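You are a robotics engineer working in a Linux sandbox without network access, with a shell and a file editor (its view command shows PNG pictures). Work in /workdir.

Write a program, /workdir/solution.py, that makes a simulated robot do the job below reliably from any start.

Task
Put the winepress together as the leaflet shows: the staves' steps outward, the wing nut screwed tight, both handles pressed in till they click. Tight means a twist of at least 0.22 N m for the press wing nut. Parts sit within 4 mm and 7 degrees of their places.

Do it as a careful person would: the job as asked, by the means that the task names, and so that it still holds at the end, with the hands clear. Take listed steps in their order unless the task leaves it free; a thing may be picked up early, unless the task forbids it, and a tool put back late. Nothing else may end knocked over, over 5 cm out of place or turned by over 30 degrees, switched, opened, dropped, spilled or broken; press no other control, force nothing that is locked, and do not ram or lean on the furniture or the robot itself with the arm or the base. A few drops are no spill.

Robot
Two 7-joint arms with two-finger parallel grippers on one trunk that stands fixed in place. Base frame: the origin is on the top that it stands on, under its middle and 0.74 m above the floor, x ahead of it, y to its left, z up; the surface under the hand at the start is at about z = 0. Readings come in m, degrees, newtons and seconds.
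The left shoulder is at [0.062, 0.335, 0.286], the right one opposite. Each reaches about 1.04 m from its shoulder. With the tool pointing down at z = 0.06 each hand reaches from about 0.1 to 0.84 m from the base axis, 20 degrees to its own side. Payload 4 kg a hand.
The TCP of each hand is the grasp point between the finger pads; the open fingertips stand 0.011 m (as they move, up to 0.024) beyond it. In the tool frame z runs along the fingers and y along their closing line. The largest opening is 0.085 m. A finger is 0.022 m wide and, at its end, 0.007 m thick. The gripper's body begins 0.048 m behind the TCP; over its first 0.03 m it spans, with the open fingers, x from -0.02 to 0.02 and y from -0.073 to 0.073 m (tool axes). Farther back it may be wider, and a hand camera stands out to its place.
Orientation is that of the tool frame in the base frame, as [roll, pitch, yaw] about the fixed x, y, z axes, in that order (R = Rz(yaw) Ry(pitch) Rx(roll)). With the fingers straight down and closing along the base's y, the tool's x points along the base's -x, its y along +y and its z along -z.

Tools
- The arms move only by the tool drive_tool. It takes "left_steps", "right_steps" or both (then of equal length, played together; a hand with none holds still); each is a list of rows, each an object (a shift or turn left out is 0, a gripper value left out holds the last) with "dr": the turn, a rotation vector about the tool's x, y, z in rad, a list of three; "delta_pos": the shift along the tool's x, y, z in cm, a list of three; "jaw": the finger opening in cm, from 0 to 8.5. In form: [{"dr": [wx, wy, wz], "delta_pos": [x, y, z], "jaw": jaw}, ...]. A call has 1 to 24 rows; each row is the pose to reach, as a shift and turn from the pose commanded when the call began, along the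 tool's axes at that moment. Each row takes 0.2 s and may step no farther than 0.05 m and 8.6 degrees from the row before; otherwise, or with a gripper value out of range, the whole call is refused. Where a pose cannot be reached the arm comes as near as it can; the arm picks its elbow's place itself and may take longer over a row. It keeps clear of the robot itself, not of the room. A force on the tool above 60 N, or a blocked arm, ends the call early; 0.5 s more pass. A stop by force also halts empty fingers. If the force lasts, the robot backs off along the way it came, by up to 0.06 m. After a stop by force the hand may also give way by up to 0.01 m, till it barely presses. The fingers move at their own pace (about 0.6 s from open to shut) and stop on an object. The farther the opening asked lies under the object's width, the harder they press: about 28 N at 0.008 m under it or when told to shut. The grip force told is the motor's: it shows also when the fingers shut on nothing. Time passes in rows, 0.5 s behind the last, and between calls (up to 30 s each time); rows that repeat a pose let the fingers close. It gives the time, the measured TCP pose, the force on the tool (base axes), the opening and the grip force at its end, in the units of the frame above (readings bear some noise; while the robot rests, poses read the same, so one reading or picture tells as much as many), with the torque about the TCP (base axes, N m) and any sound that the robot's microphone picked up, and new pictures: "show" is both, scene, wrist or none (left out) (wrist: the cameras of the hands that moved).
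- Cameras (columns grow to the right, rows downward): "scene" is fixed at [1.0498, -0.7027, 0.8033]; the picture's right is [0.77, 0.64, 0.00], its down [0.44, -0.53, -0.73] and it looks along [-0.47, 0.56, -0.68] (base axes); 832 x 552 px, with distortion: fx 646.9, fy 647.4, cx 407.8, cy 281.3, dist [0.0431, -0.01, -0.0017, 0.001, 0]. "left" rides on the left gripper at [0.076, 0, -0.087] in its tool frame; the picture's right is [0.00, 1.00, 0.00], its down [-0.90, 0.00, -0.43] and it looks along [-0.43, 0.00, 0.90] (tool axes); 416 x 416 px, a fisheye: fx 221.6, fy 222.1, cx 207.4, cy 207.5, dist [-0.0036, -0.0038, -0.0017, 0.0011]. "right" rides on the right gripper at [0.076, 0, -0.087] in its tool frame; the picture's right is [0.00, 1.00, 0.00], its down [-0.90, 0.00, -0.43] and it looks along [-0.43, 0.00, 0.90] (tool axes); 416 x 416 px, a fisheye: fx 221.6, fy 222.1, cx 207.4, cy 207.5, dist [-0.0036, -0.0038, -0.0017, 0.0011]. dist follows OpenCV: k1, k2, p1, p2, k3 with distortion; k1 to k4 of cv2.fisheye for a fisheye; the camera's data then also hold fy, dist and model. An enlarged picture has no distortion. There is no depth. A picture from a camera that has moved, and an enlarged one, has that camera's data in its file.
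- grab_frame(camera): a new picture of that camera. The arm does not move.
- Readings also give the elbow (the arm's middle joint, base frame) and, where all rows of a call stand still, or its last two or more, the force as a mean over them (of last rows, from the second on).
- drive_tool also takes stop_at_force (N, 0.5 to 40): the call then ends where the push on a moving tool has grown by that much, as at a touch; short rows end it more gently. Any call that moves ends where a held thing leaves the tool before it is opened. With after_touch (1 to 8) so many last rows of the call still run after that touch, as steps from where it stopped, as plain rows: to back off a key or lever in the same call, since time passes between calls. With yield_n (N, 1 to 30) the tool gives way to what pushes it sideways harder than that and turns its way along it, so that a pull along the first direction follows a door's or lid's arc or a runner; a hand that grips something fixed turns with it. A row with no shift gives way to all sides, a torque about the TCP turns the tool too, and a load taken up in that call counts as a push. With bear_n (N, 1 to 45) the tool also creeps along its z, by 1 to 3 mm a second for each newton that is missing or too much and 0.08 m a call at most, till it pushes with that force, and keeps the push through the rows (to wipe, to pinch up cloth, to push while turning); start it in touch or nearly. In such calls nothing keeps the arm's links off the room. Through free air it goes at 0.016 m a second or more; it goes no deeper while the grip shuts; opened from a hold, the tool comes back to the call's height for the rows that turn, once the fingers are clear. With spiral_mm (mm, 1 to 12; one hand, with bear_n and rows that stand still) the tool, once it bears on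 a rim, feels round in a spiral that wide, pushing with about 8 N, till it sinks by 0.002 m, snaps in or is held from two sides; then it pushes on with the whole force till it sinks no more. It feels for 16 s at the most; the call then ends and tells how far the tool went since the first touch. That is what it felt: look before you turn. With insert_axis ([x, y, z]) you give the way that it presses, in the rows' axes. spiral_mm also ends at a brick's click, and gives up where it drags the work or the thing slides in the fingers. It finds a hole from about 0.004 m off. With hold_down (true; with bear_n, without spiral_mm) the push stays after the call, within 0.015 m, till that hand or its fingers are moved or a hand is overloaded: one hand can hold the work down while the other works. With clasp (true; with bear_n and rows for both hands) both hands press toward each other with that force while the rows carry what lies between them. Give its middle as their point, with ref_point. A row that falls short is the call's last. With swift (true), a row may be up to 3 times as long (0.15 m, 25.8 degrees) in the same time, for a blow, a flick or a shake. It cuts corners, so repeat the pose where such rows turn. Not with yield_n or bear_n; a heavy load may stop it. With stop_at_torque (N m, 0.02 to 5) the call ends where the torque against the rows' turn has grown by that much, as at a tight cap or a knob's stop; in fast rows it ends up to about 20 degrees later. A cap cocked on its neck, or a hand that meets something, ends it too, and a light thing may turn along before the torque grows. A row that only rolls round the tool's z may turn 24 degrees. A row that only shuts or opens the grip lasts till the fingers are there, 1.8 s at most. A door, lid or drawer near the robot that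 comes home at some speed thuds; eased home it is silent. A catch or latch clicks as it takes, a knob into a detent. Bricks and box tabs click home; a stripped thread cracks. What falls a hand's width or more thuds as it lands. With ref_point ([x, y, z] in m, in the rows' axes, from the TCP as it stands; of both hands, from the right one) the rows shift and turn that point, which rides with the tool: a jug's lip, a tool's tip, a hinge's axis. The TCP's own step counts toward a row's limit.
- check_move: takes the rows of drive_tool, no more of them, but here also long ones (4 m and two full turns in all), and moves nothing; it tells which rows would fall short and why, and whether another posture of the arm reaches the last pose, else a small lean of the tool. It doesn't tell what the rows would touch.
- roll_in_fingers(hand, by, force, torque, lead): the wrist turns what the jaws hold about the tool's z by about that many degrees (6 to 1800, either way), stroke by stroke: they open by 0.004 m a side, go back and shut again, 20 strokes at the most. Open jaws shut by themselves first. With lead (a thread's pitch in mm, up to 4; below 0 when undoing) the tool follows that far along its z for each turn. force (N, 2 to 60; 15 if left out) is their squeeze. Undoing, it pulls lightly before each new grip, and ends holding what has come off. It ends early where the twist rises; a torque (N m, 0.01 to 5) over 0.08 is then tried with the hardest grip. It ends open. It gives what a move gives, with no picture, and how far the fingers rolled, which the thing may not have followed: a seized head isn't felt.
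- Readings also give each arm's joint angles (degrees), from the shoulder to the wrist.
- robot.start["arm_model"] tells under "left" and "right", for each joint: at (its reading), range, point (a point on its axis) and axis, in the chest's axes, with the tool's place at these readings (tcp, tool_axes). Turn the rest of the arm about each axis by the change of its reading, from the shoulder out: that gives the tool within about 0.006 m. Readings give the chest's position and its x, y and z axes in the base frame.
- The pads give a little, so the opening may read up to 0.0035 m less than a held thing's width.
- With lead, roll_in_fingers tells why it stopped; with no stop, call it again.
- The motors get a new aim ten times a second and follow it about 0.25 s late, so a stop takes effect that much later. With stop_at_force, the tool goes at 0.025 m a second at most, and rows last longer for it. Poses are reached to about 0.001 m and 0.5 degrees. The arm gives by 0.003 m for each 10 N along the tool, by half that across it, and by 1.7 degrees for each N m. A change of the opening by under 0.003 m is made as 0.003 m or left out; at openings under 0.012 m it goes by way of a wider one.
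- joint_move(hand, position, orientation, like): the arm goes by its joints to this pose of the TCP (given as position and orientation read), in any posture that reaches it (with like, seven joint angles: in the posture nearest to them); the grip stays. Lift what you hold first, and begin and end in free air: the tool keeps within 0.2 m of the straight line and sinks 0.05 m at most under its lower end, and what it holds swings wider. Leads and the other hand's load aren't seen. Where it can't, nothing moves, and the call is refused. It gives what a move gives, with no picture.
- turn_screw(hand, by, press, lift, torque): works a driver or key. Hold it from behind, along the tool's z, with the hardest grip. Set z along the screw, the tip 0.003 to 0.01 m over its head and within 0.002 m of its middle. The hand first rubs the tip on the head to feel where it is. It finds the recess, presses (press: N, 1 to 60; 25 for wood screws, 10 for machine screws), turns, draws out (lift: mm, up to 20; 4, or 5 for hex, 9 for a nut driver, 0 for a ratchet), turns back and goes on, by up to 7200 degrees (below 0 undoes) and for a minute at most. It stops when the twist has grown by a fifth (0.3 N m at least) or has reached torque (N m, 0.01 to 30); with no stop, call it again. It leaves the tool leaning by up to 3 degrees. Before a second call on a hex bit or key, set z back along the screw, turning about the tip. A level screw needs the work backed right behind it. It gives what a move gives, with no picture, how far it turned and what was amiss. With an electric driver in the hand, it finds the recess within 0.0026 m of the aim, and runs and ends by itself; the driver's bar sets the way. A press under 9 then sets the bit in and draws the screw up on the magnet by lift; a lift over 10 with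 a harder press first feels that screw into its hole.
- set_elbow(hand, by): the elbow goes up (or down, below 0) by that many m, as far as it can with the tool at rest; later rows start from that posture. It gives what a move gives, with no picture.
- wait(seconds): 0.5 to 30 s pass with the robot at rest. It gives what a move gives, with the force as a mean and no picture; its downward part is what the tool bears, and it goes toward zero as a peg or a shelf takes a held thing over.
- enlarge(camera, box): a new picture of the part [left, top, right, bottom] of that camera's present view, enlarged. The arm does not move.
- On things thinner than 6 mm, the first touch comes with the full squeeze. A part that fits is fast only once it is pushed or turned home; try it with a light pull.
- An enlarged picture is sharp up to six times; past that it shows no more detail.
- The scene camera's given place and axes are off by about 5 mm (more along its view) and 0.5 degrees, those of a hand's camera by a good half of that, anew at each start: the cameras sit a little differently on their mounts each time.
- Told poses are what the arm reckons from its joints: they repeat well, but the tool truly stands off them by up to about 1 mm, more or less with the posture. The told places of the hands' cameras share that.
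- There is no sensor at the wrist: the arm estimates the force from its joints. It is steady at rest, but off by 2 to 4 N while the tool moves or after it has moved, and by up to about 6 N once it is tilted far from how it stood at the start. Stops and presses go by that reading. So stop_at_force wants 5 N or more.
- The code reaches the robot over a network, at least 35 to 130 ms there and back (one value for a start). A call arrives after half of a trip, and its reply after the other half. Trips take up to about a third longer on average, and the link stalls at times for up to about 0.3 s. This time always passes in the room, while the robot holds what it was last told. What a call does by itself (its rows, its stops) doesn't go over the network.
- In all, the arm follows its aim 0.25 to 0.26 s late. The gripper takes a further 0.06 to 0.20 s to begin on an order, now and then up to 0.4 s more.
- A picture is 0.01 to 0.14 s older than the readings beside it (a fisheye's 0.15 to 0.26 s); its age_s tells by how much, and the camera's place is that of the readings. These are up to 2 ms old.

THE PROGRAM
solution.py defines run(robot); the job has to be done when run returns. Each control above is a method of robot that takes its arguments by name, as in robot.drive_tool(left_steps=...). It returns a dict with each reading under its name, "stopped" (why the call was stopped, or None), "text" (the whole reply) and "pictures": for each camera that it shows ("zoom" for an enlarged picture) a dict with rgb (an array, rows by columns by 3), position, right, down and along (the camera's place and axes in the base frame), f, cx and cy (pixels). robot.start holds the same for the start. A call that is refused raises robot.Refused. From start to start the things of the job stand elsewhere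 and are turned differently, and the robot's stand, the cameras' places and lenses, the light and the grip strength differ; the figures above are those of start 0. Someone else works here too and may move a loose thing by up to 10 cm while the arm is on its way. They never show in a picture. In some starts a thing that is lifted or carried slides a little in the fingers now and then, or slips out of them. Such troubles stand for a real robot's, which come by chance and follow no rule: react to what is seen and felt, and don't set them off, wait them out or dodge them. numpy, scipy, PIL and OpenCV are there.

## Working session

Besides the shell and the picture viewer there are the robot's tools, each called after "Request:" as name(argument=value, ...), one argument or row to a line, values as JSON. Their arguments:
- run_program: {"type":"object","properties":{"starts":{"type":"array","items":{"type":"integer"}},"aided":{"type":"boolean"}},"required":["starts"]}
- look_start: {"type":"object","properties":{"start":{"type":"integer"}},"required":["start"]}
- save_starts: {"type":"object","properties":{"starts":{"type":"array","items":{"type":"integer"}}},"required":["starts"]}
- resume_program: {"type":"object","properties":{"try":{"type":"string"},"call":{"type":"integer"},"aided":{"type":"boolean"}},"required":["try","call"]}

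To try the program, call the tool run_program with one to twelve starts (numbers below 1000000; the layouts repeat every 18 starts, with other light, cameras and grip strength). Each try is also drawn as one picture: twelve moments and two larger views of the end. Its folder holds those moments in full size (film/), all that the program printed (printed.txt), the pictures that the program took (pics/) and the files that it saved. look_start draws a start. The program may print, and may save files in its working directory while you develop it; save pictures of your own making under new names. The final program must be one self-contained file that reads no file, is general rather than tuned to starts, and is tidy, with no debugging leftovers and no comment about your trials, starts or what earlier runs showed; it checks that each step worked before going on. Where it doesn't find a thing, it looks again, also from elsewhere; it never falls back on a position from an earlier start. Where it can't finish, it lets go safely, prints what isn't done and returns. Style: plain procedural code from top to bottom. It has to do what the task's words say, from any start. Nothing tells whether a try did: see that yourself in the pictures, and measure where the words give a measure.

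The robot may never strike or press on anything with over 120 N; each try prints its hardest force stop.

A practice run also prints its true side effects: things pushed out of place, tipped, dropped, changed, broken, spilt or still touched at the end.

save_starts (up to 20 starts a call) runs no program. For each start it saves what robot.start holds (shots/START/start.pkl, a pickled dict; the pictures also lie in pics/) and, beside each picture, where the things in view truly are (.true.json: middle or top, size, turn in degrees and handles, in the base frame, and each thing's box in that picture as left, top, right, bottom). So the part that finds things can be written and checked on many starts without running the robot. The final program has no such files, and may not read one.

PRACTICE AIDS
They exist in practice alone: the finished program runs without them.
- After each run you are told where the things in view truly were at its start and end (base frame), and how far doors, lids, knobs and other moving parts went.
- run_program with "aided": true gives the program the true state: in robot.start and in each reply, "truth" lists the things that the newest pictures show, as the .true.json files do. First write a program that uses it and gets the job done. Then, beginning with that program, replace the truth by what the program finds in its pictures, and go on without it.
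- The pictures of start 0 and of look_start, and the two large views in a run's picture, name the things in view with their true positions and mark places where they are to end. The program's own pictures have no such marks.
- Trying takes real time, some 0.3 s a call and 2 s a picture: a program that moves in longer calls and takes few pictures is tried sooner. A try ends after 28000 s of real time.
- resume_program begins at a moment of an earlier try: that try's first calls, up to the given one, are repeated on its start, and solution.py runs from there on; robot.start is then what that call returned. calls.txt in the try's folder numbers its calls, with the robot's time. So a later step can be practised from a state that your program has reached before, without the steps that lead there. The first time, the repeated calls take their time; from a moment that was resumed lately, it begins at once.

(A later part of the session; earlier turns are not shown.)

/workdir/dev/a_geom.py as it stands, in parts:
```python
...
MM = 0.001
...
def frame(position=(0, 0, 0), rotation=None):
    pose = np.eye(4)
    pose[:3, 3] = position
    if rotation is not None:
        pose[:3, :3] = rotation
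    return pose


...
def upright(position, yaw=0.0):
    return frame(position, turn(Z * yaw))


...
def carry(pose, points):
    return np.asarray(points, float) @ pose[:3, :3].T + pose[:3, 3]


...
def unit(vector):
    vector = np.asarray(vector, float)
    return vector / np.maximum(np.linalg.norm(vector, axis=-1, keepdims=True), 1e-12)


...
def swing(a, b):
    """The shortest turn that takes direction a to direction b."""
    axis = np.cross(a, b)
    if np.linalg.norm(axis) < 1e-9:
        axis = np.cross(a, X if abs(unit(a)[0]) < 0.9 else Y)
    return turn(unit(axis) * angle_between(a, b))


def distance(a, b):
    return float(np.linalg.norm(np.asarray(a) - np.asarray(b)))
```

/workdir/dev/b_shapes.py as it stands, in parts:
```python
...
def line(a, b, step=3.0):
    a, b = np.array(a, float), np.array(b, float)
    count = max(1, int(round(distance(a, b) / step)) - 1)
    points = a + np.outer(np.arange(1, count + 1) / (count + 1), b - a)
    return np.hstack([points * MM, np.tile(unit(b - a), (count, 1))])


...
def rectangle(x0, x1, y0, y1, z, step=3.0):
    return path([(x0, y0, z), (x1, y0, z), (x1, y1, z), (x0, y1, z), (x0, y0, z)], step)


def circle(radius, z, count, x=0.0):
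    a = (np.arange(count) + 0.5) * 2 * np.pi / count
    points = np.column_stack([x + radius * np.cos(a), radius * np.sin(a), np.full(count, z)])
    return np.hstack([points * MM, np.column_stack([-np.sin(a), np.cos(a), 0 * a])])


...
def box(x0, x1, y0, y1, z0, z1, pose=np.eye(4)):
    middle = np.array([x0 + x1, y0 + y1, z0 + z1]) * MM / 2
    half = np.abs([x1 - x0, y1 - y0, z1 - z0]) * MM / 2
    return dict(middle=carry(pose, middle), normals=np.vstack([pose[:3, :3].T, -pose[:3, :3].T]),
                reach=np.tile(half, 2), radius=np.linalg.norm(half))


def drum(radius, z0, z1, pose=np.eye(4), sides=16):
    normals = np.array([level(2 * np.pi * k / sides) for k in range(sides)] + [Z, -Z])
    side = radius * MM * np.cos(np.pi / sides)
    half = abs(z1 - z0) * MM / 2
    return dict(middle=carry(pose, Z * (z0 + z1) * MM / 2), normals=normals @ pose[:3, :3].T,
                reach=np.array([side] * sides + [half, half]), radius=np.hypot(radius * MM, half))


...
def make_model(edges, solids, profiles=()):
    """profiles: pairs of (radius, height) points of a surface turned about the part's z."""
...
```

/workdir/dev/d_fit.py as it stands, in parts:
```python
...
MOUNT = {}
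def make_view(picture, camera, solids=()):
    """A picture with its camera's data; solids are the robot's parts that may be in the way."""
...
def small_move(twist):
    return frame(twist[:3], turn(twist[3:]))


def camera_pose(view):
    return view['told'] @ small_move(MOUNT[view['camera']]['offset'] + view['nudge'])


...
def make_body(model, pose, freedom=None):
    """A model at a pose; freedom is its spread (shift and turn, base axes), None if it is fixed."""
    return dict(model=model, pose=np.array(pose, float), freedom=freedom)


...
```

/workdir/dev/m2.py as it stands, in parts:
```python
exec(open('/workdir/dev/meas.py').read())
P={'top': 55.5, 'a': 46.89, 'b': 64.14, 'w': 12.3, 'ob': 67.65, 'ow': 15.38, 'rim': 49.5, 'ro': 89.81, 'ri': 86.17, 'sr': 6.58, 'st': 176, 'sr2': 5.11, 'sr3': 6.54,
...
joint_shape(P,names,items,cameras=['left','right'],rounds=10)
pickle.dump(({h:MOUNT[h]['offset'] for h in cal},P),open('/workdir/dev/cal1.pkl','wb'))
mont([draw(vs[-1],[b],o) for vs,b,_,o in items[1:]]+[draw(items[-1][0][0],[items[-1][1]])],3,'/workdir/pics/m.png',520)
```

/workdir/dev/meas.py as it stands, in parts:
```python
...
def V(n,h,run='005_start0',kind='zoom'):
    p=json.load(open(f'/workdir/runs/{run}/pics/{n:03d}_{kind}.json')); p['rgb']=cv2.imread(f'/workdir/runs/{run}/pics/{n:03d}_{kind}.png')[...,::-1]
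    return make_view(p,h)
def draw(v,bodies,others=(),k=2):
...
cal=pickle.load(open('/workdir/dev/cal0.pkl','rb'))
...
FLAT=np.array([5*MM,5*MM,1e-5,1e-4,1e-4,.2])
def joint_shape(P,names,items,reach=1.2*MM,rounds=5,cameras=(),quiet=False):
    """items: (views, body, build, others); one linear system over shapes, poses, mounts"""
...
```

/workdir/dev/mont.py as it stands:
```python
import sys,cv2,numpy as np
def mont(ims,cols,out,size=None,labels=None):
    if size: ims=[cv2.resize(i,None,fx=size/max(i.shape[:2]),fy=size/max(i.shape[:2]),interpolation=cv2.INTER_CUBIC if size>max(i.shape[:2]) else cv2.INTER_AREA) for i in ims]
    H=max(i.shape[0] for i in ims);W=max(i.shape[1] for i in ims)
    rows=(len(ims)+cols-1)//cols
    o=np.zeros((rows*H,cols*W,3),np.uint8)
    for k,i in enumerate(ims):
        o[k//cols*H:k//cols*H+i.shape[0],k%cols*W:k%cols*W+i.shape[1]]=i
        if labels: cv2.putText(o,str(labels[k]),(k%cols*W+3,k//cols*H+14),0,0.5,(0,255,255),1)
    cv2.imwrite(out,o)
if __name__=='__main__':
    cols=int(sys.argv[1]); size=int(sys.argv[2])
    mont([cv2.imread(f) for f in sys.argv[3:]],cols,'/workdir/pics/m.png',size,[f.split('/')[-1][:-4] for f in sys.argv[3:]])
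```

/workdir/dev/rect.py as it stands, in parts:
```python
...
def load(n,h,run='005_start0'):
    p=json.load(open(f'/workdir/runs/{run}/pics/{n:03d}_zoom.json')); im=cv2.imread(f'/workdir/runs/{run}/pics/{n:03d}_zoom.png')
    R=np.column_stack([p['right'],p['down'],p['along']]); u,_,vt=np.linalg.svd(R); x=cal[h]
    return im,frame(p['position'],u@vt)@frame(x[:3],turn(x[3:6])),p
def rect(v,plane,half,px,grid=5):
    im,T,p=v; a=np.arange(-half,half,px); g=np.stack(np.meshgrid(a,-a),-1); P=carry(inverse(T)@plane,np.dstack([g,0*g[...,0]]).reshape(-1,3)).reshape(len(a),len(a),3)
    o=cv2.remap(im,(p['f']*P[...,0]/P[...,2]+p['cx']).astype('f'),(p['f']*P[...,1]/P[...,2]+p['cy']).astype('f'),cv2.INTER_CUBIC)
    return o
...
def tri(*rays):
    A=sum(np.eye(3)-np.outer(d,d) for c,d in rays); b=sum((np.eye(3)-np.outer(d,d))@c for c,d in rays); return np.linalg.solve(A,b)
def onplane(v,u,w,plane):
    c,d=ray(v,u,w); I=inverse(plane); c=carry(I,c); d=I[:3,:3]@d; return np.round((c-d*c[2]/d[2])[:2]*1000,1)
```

Request:
run_program(
  starts=[0],
  aided=true,
)

```text
start 0: the program ran to its end; ended at 40 s after 27 calls; force stops 0; side effects: none; picture: runs/008_start0/film.png
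truly, at the start (base frame, m): winepress stand middle [0.525, -0.076, 0.088], turned -119.0 degrees; oak stave middle [0.685, -0.467, 0.058], turned 0.0 degrees; oak stave middle [0.685, -0.411, 0.058], turned 0.0 degrees; oak stave middle [0.685, -0.355, 0.058], turned 0.0 degrees; oak stave middle [0.685, -0.299, 0.058], turned 0.0 degrees; oak stave middle [0.685, -0.243, 0.058], turned 0.0 degrees; oak stave middle [0.615, -0.467, 0.058], turned 0.0 degrees; oak stave middle [0.615, -0.411, 0.058], turned 0.0 degrees; oak stave middle [0.615, -0.355, 0.058], turned 0.0 degrees; oak stave middle [0.615, -0.299, 0.058], turned 0.0 degrees; oak stave middle [0.615, -0.243, 0.058], turned 0.0 degrees; press plate middle [0.459, -0.47, 0.031], turned -175.0 degrees; press block middle [0.487, -0.382, 0.021], turned 106.0 degrees; press block middle [0.515, -0.257, 0.021], turned 90.0 degrees; thrust collar middle [0.417, -0.289, 0.013], turned 126.0 degrees; wide hoop middle [0.651, 0.173, 0.015], turned 87.0 degrees
truly, at the end (base frame, m): winepress stand middle [0.525, -0.076, 0.088], turned -119.0 degrees; oak stave middle [0.685, -0.467, 0.058], turned 0.0 degrees; oak stave middle [0.685, -0.411, 0.058], turned 0.0 degrees; oak stave middle [0.685, -0.355, 0.058], turned 0.0 degrees; oak stave middle [0.685, -0.299, 0.058], turned 0.0 degrees; oak stave middle [0.685, -0.243, 0.058], turned 0.0 degrees; oak stave middle [0.615, -0.467, 0.058], turned 0.0 degrees; oak stave middle [0.615, -0.411, 0.058], turned 0.0 degrees; oak stave middle [0.615, -0.355, 0.058], turned 0.0 degrees; oak stave middle [0.615, -0.299, 0.058], turned 0.0 degrees; oak stave middle [0.615, -0.243, 0.058], turned 0.0 degrees; press plate middle [0.459, -0.47, 0.031], turned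 -175.0 degrees; press block middle [0.487, -0.382, 0.021], turned 106.0 degrees; press block middle [0.515, -0.257, 0.021], turned 90.0 degrees; thrust collar middle [0.417, -0.289, 0.013], turned 126.0 degrees; wide hoop middle [0.651, 0.173, 0.015], turned 87.0 degrees
{'stopped': None, 'text': 'right hand would fall short: row 2 (row 2: joint 6 at its end (1 is at the shoulder); short by 0.313 m and 0.0 degrees; no clear posture reaches the last pose from here)', 'right hand would fall short': 'row 2 (row 2: joint 6 at its end (1 is at the shoulder); short by 0.313 m and 0.0 degrees; no clear posture reaches the last pose from here)', 'pictures': {}}
{'stopped': None, 'text': 'every row is in reach', 'every row is in reach': '', 'pictures': {}}
right t 17.1 at [ 0.5499 -0.1983  0.3004] err mm [-0.1  1.7  0.4] deg [ 0.2 -0.1 -0.2] None F [0.0, 0.6, -0.1] q [14.5, 27.7, -0.5, 71.1, 0.1, 81.0, -15.2]
left t 20.5 at [0.5501 0.3    0.4003] err mm [0.1 0.  0.3] deg [-0.5  -0.06  0.08] None F [0.4, 0.1, 0.4] q [-20.1, 33.2, 8.7, 68.4, -53.8, 105.8, -63.8]
left t 22.8 at [0.5498 0.0398 0.4407] err mm [-0.2 -0.4 -1.3] deg [0.2  0.06 0.02] None F [0.7, 2.0, 0.6] q [5.7, 25.3, 2.4, 73.3, -56.5, 82.3, -84.9]
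right t 25.8 at [ 0.5501 -0.1998  0.3001] err mm [0.1 0.2 0.1] deg [0.2 0.  0.4] None F [0.3, 0.9, 0.7] q [24.6, 28.0, 17.0, 71.6, -8.1, 81.5, -97.9]
right t 33.2 at [ 0.4996 -0.3294  0.3611] err mm [-0.4  0.6  1.1] deg [-0.3 -0.1 -0.2] None F [-0.3, 0.7, -0.3] q [1.8, 17.3, 2.3, 75.8, -0.4, 86.9, 0.3]
left t 36.4 at [0.4997 0.1004 0.3602] err mm [-0.3  0.4  0.2] deg [-0.  -0.2 -0.2] None F [0.0, 0.4, 1.5] q [24.4, 33.1, -1.0, 51.9, -3.7, 103.7, -25.7]
right t 38.0 at [ 0.5498 -0.2498  0.2999] err mm [-0.2  0.2 -0.1] deg [ 0.12  0.4  -0.18] None F [-0.5, -0.2, 0.5] q [8.6, 32.8, 6.0, 63.7, -8.9, 92.4, -33.1]
left t 39.7 at [0.4991 0.06   0.2193] err mm [-0.9  0.  -0.7] deg [ 0.   0.1 -0.2] None F [0.9, 0.0, 1.6] q [25.2, 46.0, -2.4, 56.7, -7.2, 95.4, -26.5]
```

```bash
cd /workdir; head -2 runs/008_start0/printed.txt | cut -c1-900; python3 - <<'EOF'
exec(open('/workdir/dev/meas.py').read())
import rect
c,P=pickle.load(open('/workdir/dev/cal1.pkl','rb'))
log=pickle.load(open('/workdir/runs/008_start0/log.pkl','rb'))
ims=[]
for k,r in enumerate(log):
    if 'other' not in r or k in(1,5): continue
    p=r['pictures']['zoom']; v=make_view(p,'left'); T=v['told']@small_move(c['left']); tool=frame(*r['other'])
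    half=.125 if k in(0,2) else .075
    pl=tool@(frame([0,0,-half+.035],np.column_stack([X,-Z,Y])) if k<2 else frame([0,0,-half+.035],np.column_stack([Y,-Z,-X])))
    o=rect.rect((np.ascontiguousarray(p['rgb'][...,::-1]),T,p),pl,half,half/250); o=(255*(o/255.)**.6).astype('u1')
    for m in range(-240,130,20):
        x=int(250+m/1000/half*250); y=int(500-(35-m)/1000/half*250)
        cv2.line(o,(x,485),(x,500),(0,0,255)); cv2.line(o,(0,y),(500 if m==0 else 12,y),(0,0,255)); cv2.putText(o,str(m),(14,y+4),0,.35,(0,0,255)); cv2.putText(o,str(m),(x-8,480),0,.33,(0,0,255))
    cv2.putText(o,str(r['open']),(400,20),0,.5,(0,0,255)); ims.append(o)
ims.append(np.ascontiguousarray(cv2.resize(log[-1]['pictures']['zoom']['rgb'][...,::-1],(500,500))))
mont(ims,3,'/workdir/pics/m.png')
EOF
```

```text
{'stopped': None, 'text': 'right hand would fall short: row 2 (row 2: joint 6 at its end (1 is at the shoulder); short by 0.313 m and 0.0 degrees; no clear posture reaches the last pose from here)', 'right hand would fall short': 'row 2 (row 2: joint 6 at its end (1 is at the shoulder); short by 0.313 m and 0.0 degrees; no clear posture reaches the last pose from here)', 'pictures': {}}
{'stopped': None, 'text': 'every row is in reach', 'every row is in reach': '', 'pictures': {}}
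```

View /workdir/pics/m.png

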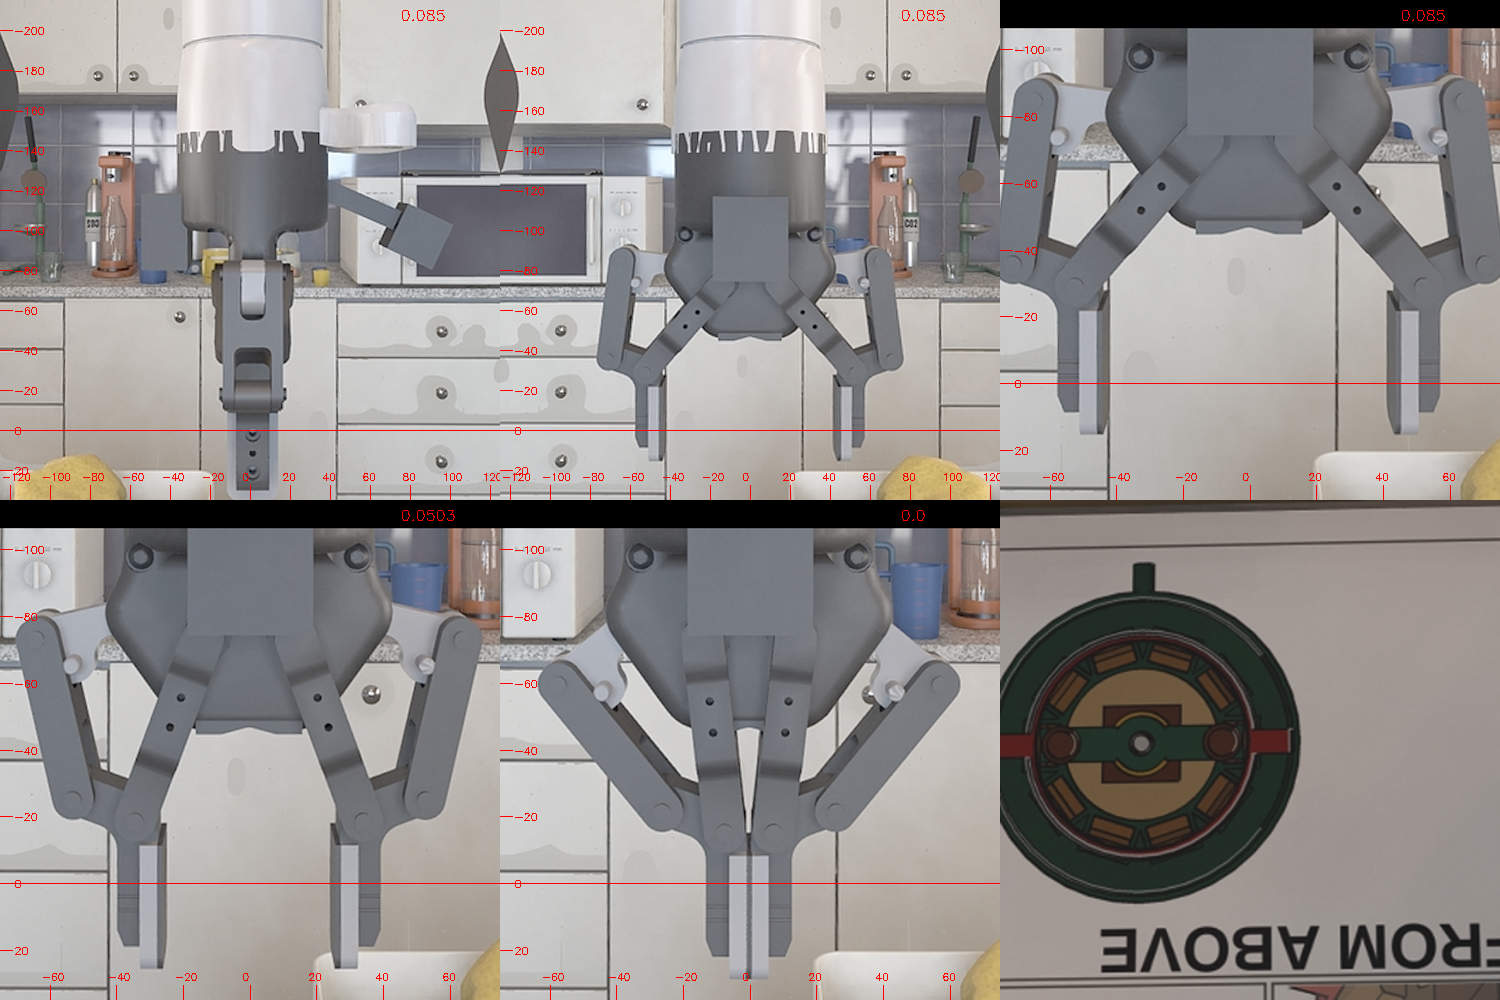

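```bash
cd /workdir; cat > dev/m3.py <<'EOF'
exec(open('/workdir/dev/meas.py').read())
import rect
c,P0=pickle.load(open('/workdir/dev/cal1.pkl','rb')); rect.cal.update(c)
for h in c: MOUNT[h]['offset']=c[h]
def handle(P):
    p=NS(**P); pr=[(p.r0,1.5),(p.r0,p.z1),(p.r1,p.z1),(p.r2,p.z2),(p.r3,p.z3),(p.r4,p.z4),(p.r5,p.z5)]
    prof=[(pr[0],pr[1])]+list(zip(pr[2:-1],pr[3:]))
    return make_model([circle(p.r1,p.z1,16),circle(p.rt,0,8),circle(p.r5,p.z5,16)],[drum(p.r0,0,p.z1),drum(p.r2,p.z1,p.z5),drum(p.r3,p.z3,p.z4),drum(p.r1,p.z1,p.z1+1)],prof)
P=dict(r0=5,z1=10,r1=9,r2=8,z2=16,r3=10.7,z3=31,r4=11,z4=43,r5=8.5,z5=49,rt=4)
v=rect.load(130,'left'); pl=upright([0,0,.018])
items=[]
for (a,b) in (((228,322),(177,168)),):
    A,B=rect.onplane(v,*a,pl),rect.onplane(v,*b,pl); print(A,B,distance(A,B))
    d=unit(np.r_[B-A,3]); body=make_body(handle(P),frame([*A/1000,.016],swing(Z,d)),np.array([5e-3]*3+[.1]*3))
    items.append(([V(130,'left'),V(135,'left'),V(116,'left')],body,handle,()))
joint_shape(P,[n for n in P if n not in('z2','z3','z4')],items,reach=2*MM,rounds=6)
print(body['pose'][:3,2])
ims=[draw(vv,[body],k=3) for vv in items[0][0][:2]]
# sockets
def sock(P):
    p=NS(**P); return make_model([rectangle(-p.s,p.s,-p.s,p.s,p.h,2),rectangle(-p.s,p.s,-p.s,p.s,0,2),circle(p.r,p.h,20)],[box(-p.s,p.s,-p.s,p.s,0,p.h)])
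Q=dict(s=11,h=10,r=6); it=[(items[0][0][:2],make_body(sock(Q),upright([*rect.onplane(v,*uv,pl)/1000,.008]),FLAT),sock,()) for uv in((306,266),(319,65))]
joint_shape(Q,list(Q),it,reach=2*MM)
# rectified handle in its own axial plane
T=body['pose']; eye=camera_pose(items[0][0][0])[:3,3]; n=unit(np.cross(T[:3,2],eye-T[:3,3])); pl=frame(carry(T,[0,0,.027]),np.column_stack([T[:3,2],n,np.cross(T[:3,2],n)]))
o=rect.rect(v,pl,.03,.0001)
for k in range(30,600,50): cv2.line(o,(k,0),(k,600),(0,255,255)); cv2.putText(o,str((k-30)//10),(k+2,12),0,.4,(0,255,255))
for k in range(0,600,50): cv2.line(o,(0,k),(600,k),(0,255,255))
mont([i[400:,300:1100] for i in ims]+[o],3,'/workdir/pics/m.png',560)
# leaflet corners from two scene pictures of one layout frame
s=[pickle.load(open(f'/workdir/shots/{i}/start.pkl','rb'))['pictures']['scene'] for i in (0,13)]
def ray(p,u,w):
    K=np.array([[p['f'],0,p['cx']],[0,p['fy'],p['cy']],[0,0,1]]); n=cv2.undistortPoints(np.array([[[u,w]]],float),K,np.array(p['dist'],float))[0,0]
    return p['position'],unit(np.column_stack([p['right'],p['down'],p['along']])@[*n,1])
for a,b in (((195,146),(450,76)),((284,304),(402,200)),((428,195),(555,288)),((370,57),(620,120))): print(rect.tri(ray(s[0],*a),ray(s[1],*b))*1000)
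for u,w in ((213,261),(284,304),(428,195),(165,407),(318,540),(449,402),(308,307),(415,220),(551,298),(635,221),(503,160),(689,182),(390,73)):
    c_,d=ray(s[0],u,w); print((u,w),(c_-d*c_[2]/d[2])[:2]*1000)
EOF
python3 dev/m3.py
```

```text
[425.8 160. ] [476.4 176.4] 53.19135268067542
{'r0': 4.87, 'z1': 11.19, 'r1': 8.93, 'r2': 8.28, 'r3': 10.43, 'r4': 11.03, 'r5': 7.78, 'z5': 51.5, 'rt': 4.31} med 0.199
   [426.33 160.27  15.76] -54.8 84.7 [  0.9 177. ]
[0.94 0.33 0.09]
{'s': 10.94, 'h': 9.33, 'r': 5.76} med 0.139
   [443.78 134.27   8.  ] -3.0 0.0 [  0.89 161.  ]
   [508.83 130.89   7.99] -3.0 0.0 [  0.83 160.  ]
[ 267.66 -255.96  292.75]
[ 419.08 -258.25   57.02]
[405.7  140.08  44.11]
[275.23 112.93 323.73]
(213, 261) [ 186.01 -232.1 ]
(284, 304) [ 372.68 -224.85]
(428, 195) [365.04 190.88]
(165, 407) [ 398.13 -486.1 ]
(318, 540) [ 720.81 -484.27]
(449, 402) [ 720.87 -207.9 ]
(308, 307) [ 410.29 -203.24]
(415, 220) [398.12 106.79]
(551, 298) [724.44  85.95]
(635, 221) [740.32 383.98]
(503, 160) [412.37 404.24]
(689, 182) [768.67 582.48]
(390, 73) [-68.47 570.38]
```

View /workdir/pics/m.png

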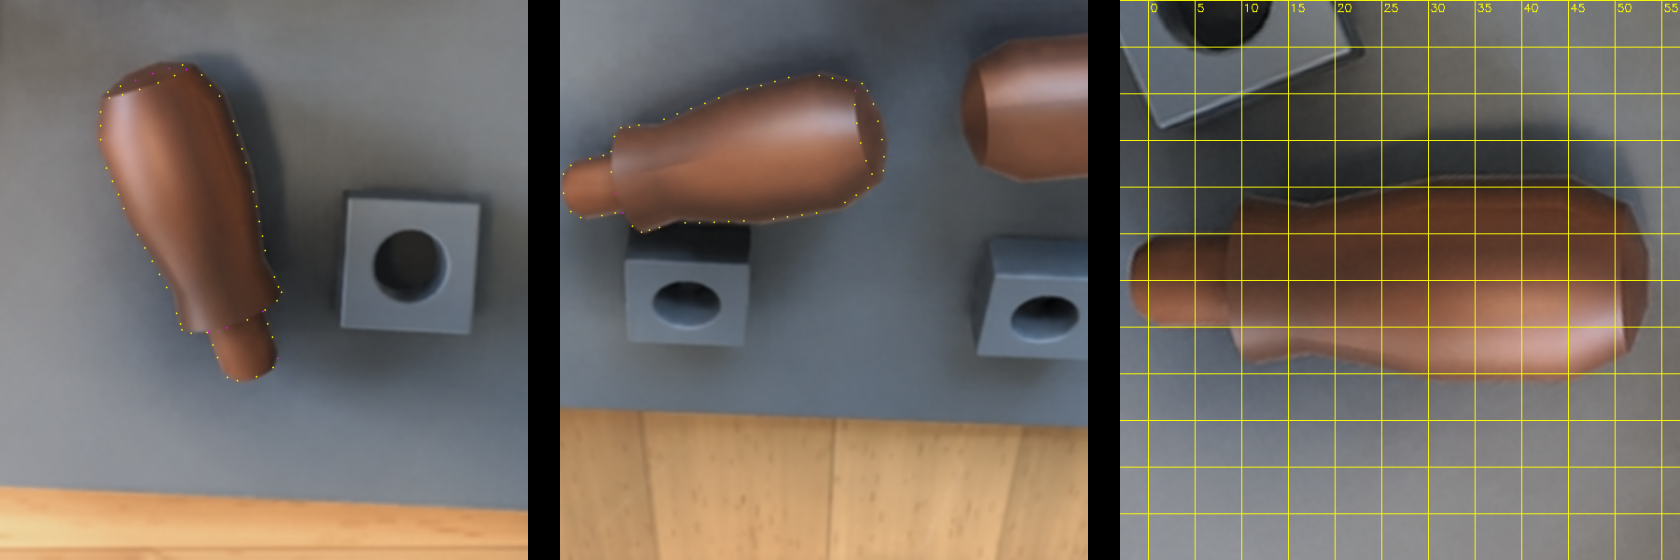

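```bash
cd /workdir; ls; ls dev runs; cat dev/a_geom.py dev/b_shapes.py
```

```text
dev
pics
runs
shots
solution.py
start0
dev:
a_geom.py
an.py
b_shapes.py
ba.py
base.py
cal0.pkl
cal1.pkl
d_fit.py
m1.py
m2.py
m3.py
meas.py
mont.py
rect.py

runs:
002_start0
003_start0
004_start0
005_start0
006_start0
007_start0
008_start0
"""Assembles the winepress kit: staves, hoops, plate, blocks, collar, wing nut and handles.

Lengths are in metres, angles in radians unless a name says degrees, poses are 4 x 4 matrices.
Parts are found by matching edge models of them to the camera pictures.
"""
import time

import cv2
import numpy as np
from scipy.spatial.transform import Rotation

X, Y, Z = np.eye(3)
MM = 0.001
DEG = np.pi / 180


# ---------------------------------------------------------------- poses

def frame(position=(0, 0, 0), rotation=None):
    pose = np.eye(4)
    pose[:3, 3] = position
    if rotation is not None:
        pose[:3, :3] = rotation
    return pose


def turn(vector):
    return Rotation.from_rotvec(np.asarray(vector, float)).as_matrix()


def turn_vector(rotation):
    return Rotation.from_matrix(rotation[:3, :3]).as_rotvec()


def upright(position, yaw=0.0):
    return frame(position, turn(Z * yaw))


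def inverse(pose):
    return frame(-pose[:3, :3].T @ pose[:3, 3], pose[:3, :3].T)


def carry(pose, points):
    return np.asarray(points, float) @ pose[:3, :3].T + pose[:3, 3]


def shifted(pose, shift):
    return frame(pose[:3, 3] + shift, pose[:3, :3])


def unit(vector):
    vector = np.asarray(vector, float)
    return vector / np.maximum(np.linalg.norm(vector, axis=-1, keepdims=True), 1e-12)


def wrap(angle, period=2 * np.pi):
    return (angle + period / 2) % period - period / 2


def heading(vector):
    return float(np.arctan2(vector[1], vector[0]))


def level(angle):
    return np.array([np.cos(angle), np.sin(angle), 0.0])


def yaw_of(pose):
    return heading(pose[:3, 0])


def angle_between(a, b):
    return float(np.arccos(np.clip(unit(a) @ unit(b), -1, 1)))


def tilt_of(pose):
    return angle_between(pose[:3, 2], Z)


def swing(a, b):
    """The shortest turn that takes direction a to direction b."""
    axis = np.cross(a, b)
    if np.linalg.norm(axis) < 1e-9:
        axis = np.cross(a, X if abs(unit(a)[0]) < 0.9 else Y)
    return turn(unit(axis) * angle_between(a, b))


def distance(a, b):
    return float(np.linalg.norm(np.asarray(a) - np.asarray(b)))


# ---------------------------------------------------------------- edge models
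# A model holds edge samples (point and tangent), turned profiles whose outline depends on the
# view, and convex solids that hide what is behind them. Its sizes are given in millimetres.

def line(a, b, step=3.0):
    a, b = np.array(a, float), np.array(b, float)
    count = max(1, int(round(distance(a, b) / step)) - 1)
    points = a + np.outer(np.arange(1, count + 1) / (count + 1), b - a)
    return np.hstack([points * MM, np.tile(unit(b - a), (count, 1))])


def path(points, step=3.0):
    return np.vstack([line(a, b, step) for a, b in zip(points[:-1], points[1:])])


def rectangle(x0, x1, y0, y1, z, step=3.0):
    return path([(x0, y0, z), (x1, y0, z), (x1, y1, z), (x0, y1, z), (x0, y0, z)], step)


def circle(radius, z, count, x=0.0):
    a = (np.arange(count) + 0.5) * 2 * np.pi / count
    points = np.column_stack([x + radius * np.cos(a), radius * np.sin(a), np.full(count, z)])
    return np.hstack([points * MM, np.column_stack([-np.sin(a), np.cos(a), 0 * a])])


def spun(edges, angle):
    return np.hstack([edges[:, :3] @ turn(Z * angle).T, edges[:, 3:] @ turn(Z * angle).T])


def box(x0, x1, y0, y1, z0, z1, pose=np.eye(4)):
    middle = np.array([x0 + x1, y0 + y1, z0 + z1]) * MM / 2
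    half = np.abs([x1 - x0, y1 - y0, z1 - z0]) * MM / 2
    return dict(middle=carry(pose, middle), normals=np.vstack([pose[:3, :3].T, -pose[:3, :3].T]),
                reach=np.tile(half, 2), radius=np.linalg.norm(half))


def drum(radius, z0, z1, pose=np.eye(4), sides=16):
    normals = np.array([level(2 * np.pi * k / sides) for k in range(sides)] + [Z, -Z])
    side = radius * MM * np.cos(np.pi / sides)
    half = abs(z1 - z0) * MM / 2
    return dict(middle=carry(pose, Z * (z0 + z1) * MM / 2), normals=normals @ pose[:3, :3].T,
                reach=np.array([side] * sides + [half, half]), radius=np.hypot(radius * MM, half))


def ring_wall(inner, outer, z0, z1, pieces=20):
    half = inner * np.tan(np.pi / pieces)
    far = np.sqrt(outer ** 2 - half ** 2)
    return [box(inner, far, -half, half, z0, z1, upright((0, 0, 0), 2 * np.pi * k / pieces))
            for k in range(pieces)]


def make_model(edges, solids, profiles=()):
    """profiles: pairs of (radius, height) points of a surface turned about the part's z."""
    rows = []
    for (r0, z0), (r1, z1) in profiles:
        samples = line((r0, 0, z0), (r1, 0, z1), 2.5)
        rows.append(samples[:, [0, 2, 3, 5]])
    edges = np.vstack(edges)
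    turned = np.vstack(rows) if rows else np.zeros((0, 4))
    corners = np.vstack([edges[:, :3], np.outer(turned[:, 1], Z)])
    middle = (corners.min(0) + corners.max(0)) / 2
    return dict(edges=edges, turned=turned, solids=list(solids), middle=middle,
                radius=np.linalg.norm(corners - middle, axis=1).max())


def outline(model, eye):
    """Edge samples of a model as seen from eye, both in the part's own frame."""
    r, z, dr, dz = model['turned'].T
    if len(r) == 0:
        return model['edges']
    cosine = (r + (eye[2] - z) * dr / dz) / max(np.hypot(eye[0], eye[1]), 1e-9)
    keep = np.abs(cosine) < 0.9
    r, z, dr, dz, cosine = r[keep], z[keep], dr[keep], dz[keep], cosine[keep]
    rows = [model['edges']]
    for side in (1, -1):
        a = heading(eye) + side * np.arccos(cosine)
        rows.append(np.column_stack([r * np.cos(a), r * np.sin(a), z, dr * np.cos(a), dr * np.sin(a), dz]))
    return np.vstack(rows)


def placed(solids, pose):
    return [dict(s, middle=carry(pose, s['middle']), normals=s['normals'] @ pose[:3, :3].T) for s in solids]


def hidden(points, eye, solids, slack=0.4 * MM):
    """Which points have a solid, shrunk by slack, between them and the eye."""
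    covered = np.zeros(len(points), bool)
    if not solids or not len(points):
        return covered
    rays = points - eye
    length = np.linalg.norm(rays, axis=1)
    rays = rays / length[:, None]
    middles = np.array([s['middle'] for s in solids]) - eye
    radii = np.array([s['radius'] for s in solids]) - min(slack, 0)
    along = rays @ middles.T
    near = ((middles ** 2).sum(1) - along ** 2 < radii ** 2) & (along < length[:, None] + radii)
    for k in np.flatnonzero(near.any(0)):
        solid, index = solids[k], np.flatnonzero(near[:, k] & ~covered)
        slope = rays[index] @ solid['normals'].T
        slope[np.abs(slope) < 1e-9] = 1e-9
        cut = (solid['reach'] - slack + solid['normals'] @ middles[k]) / slope
        enter = np.where(slope < 0, cut, 0).max(1)
        leave = np.where(slope > 0, cut, length[index, None]).min(1)
        covered[index[enter < np.minimum(leave, length[index])]] = True
    return covered
```

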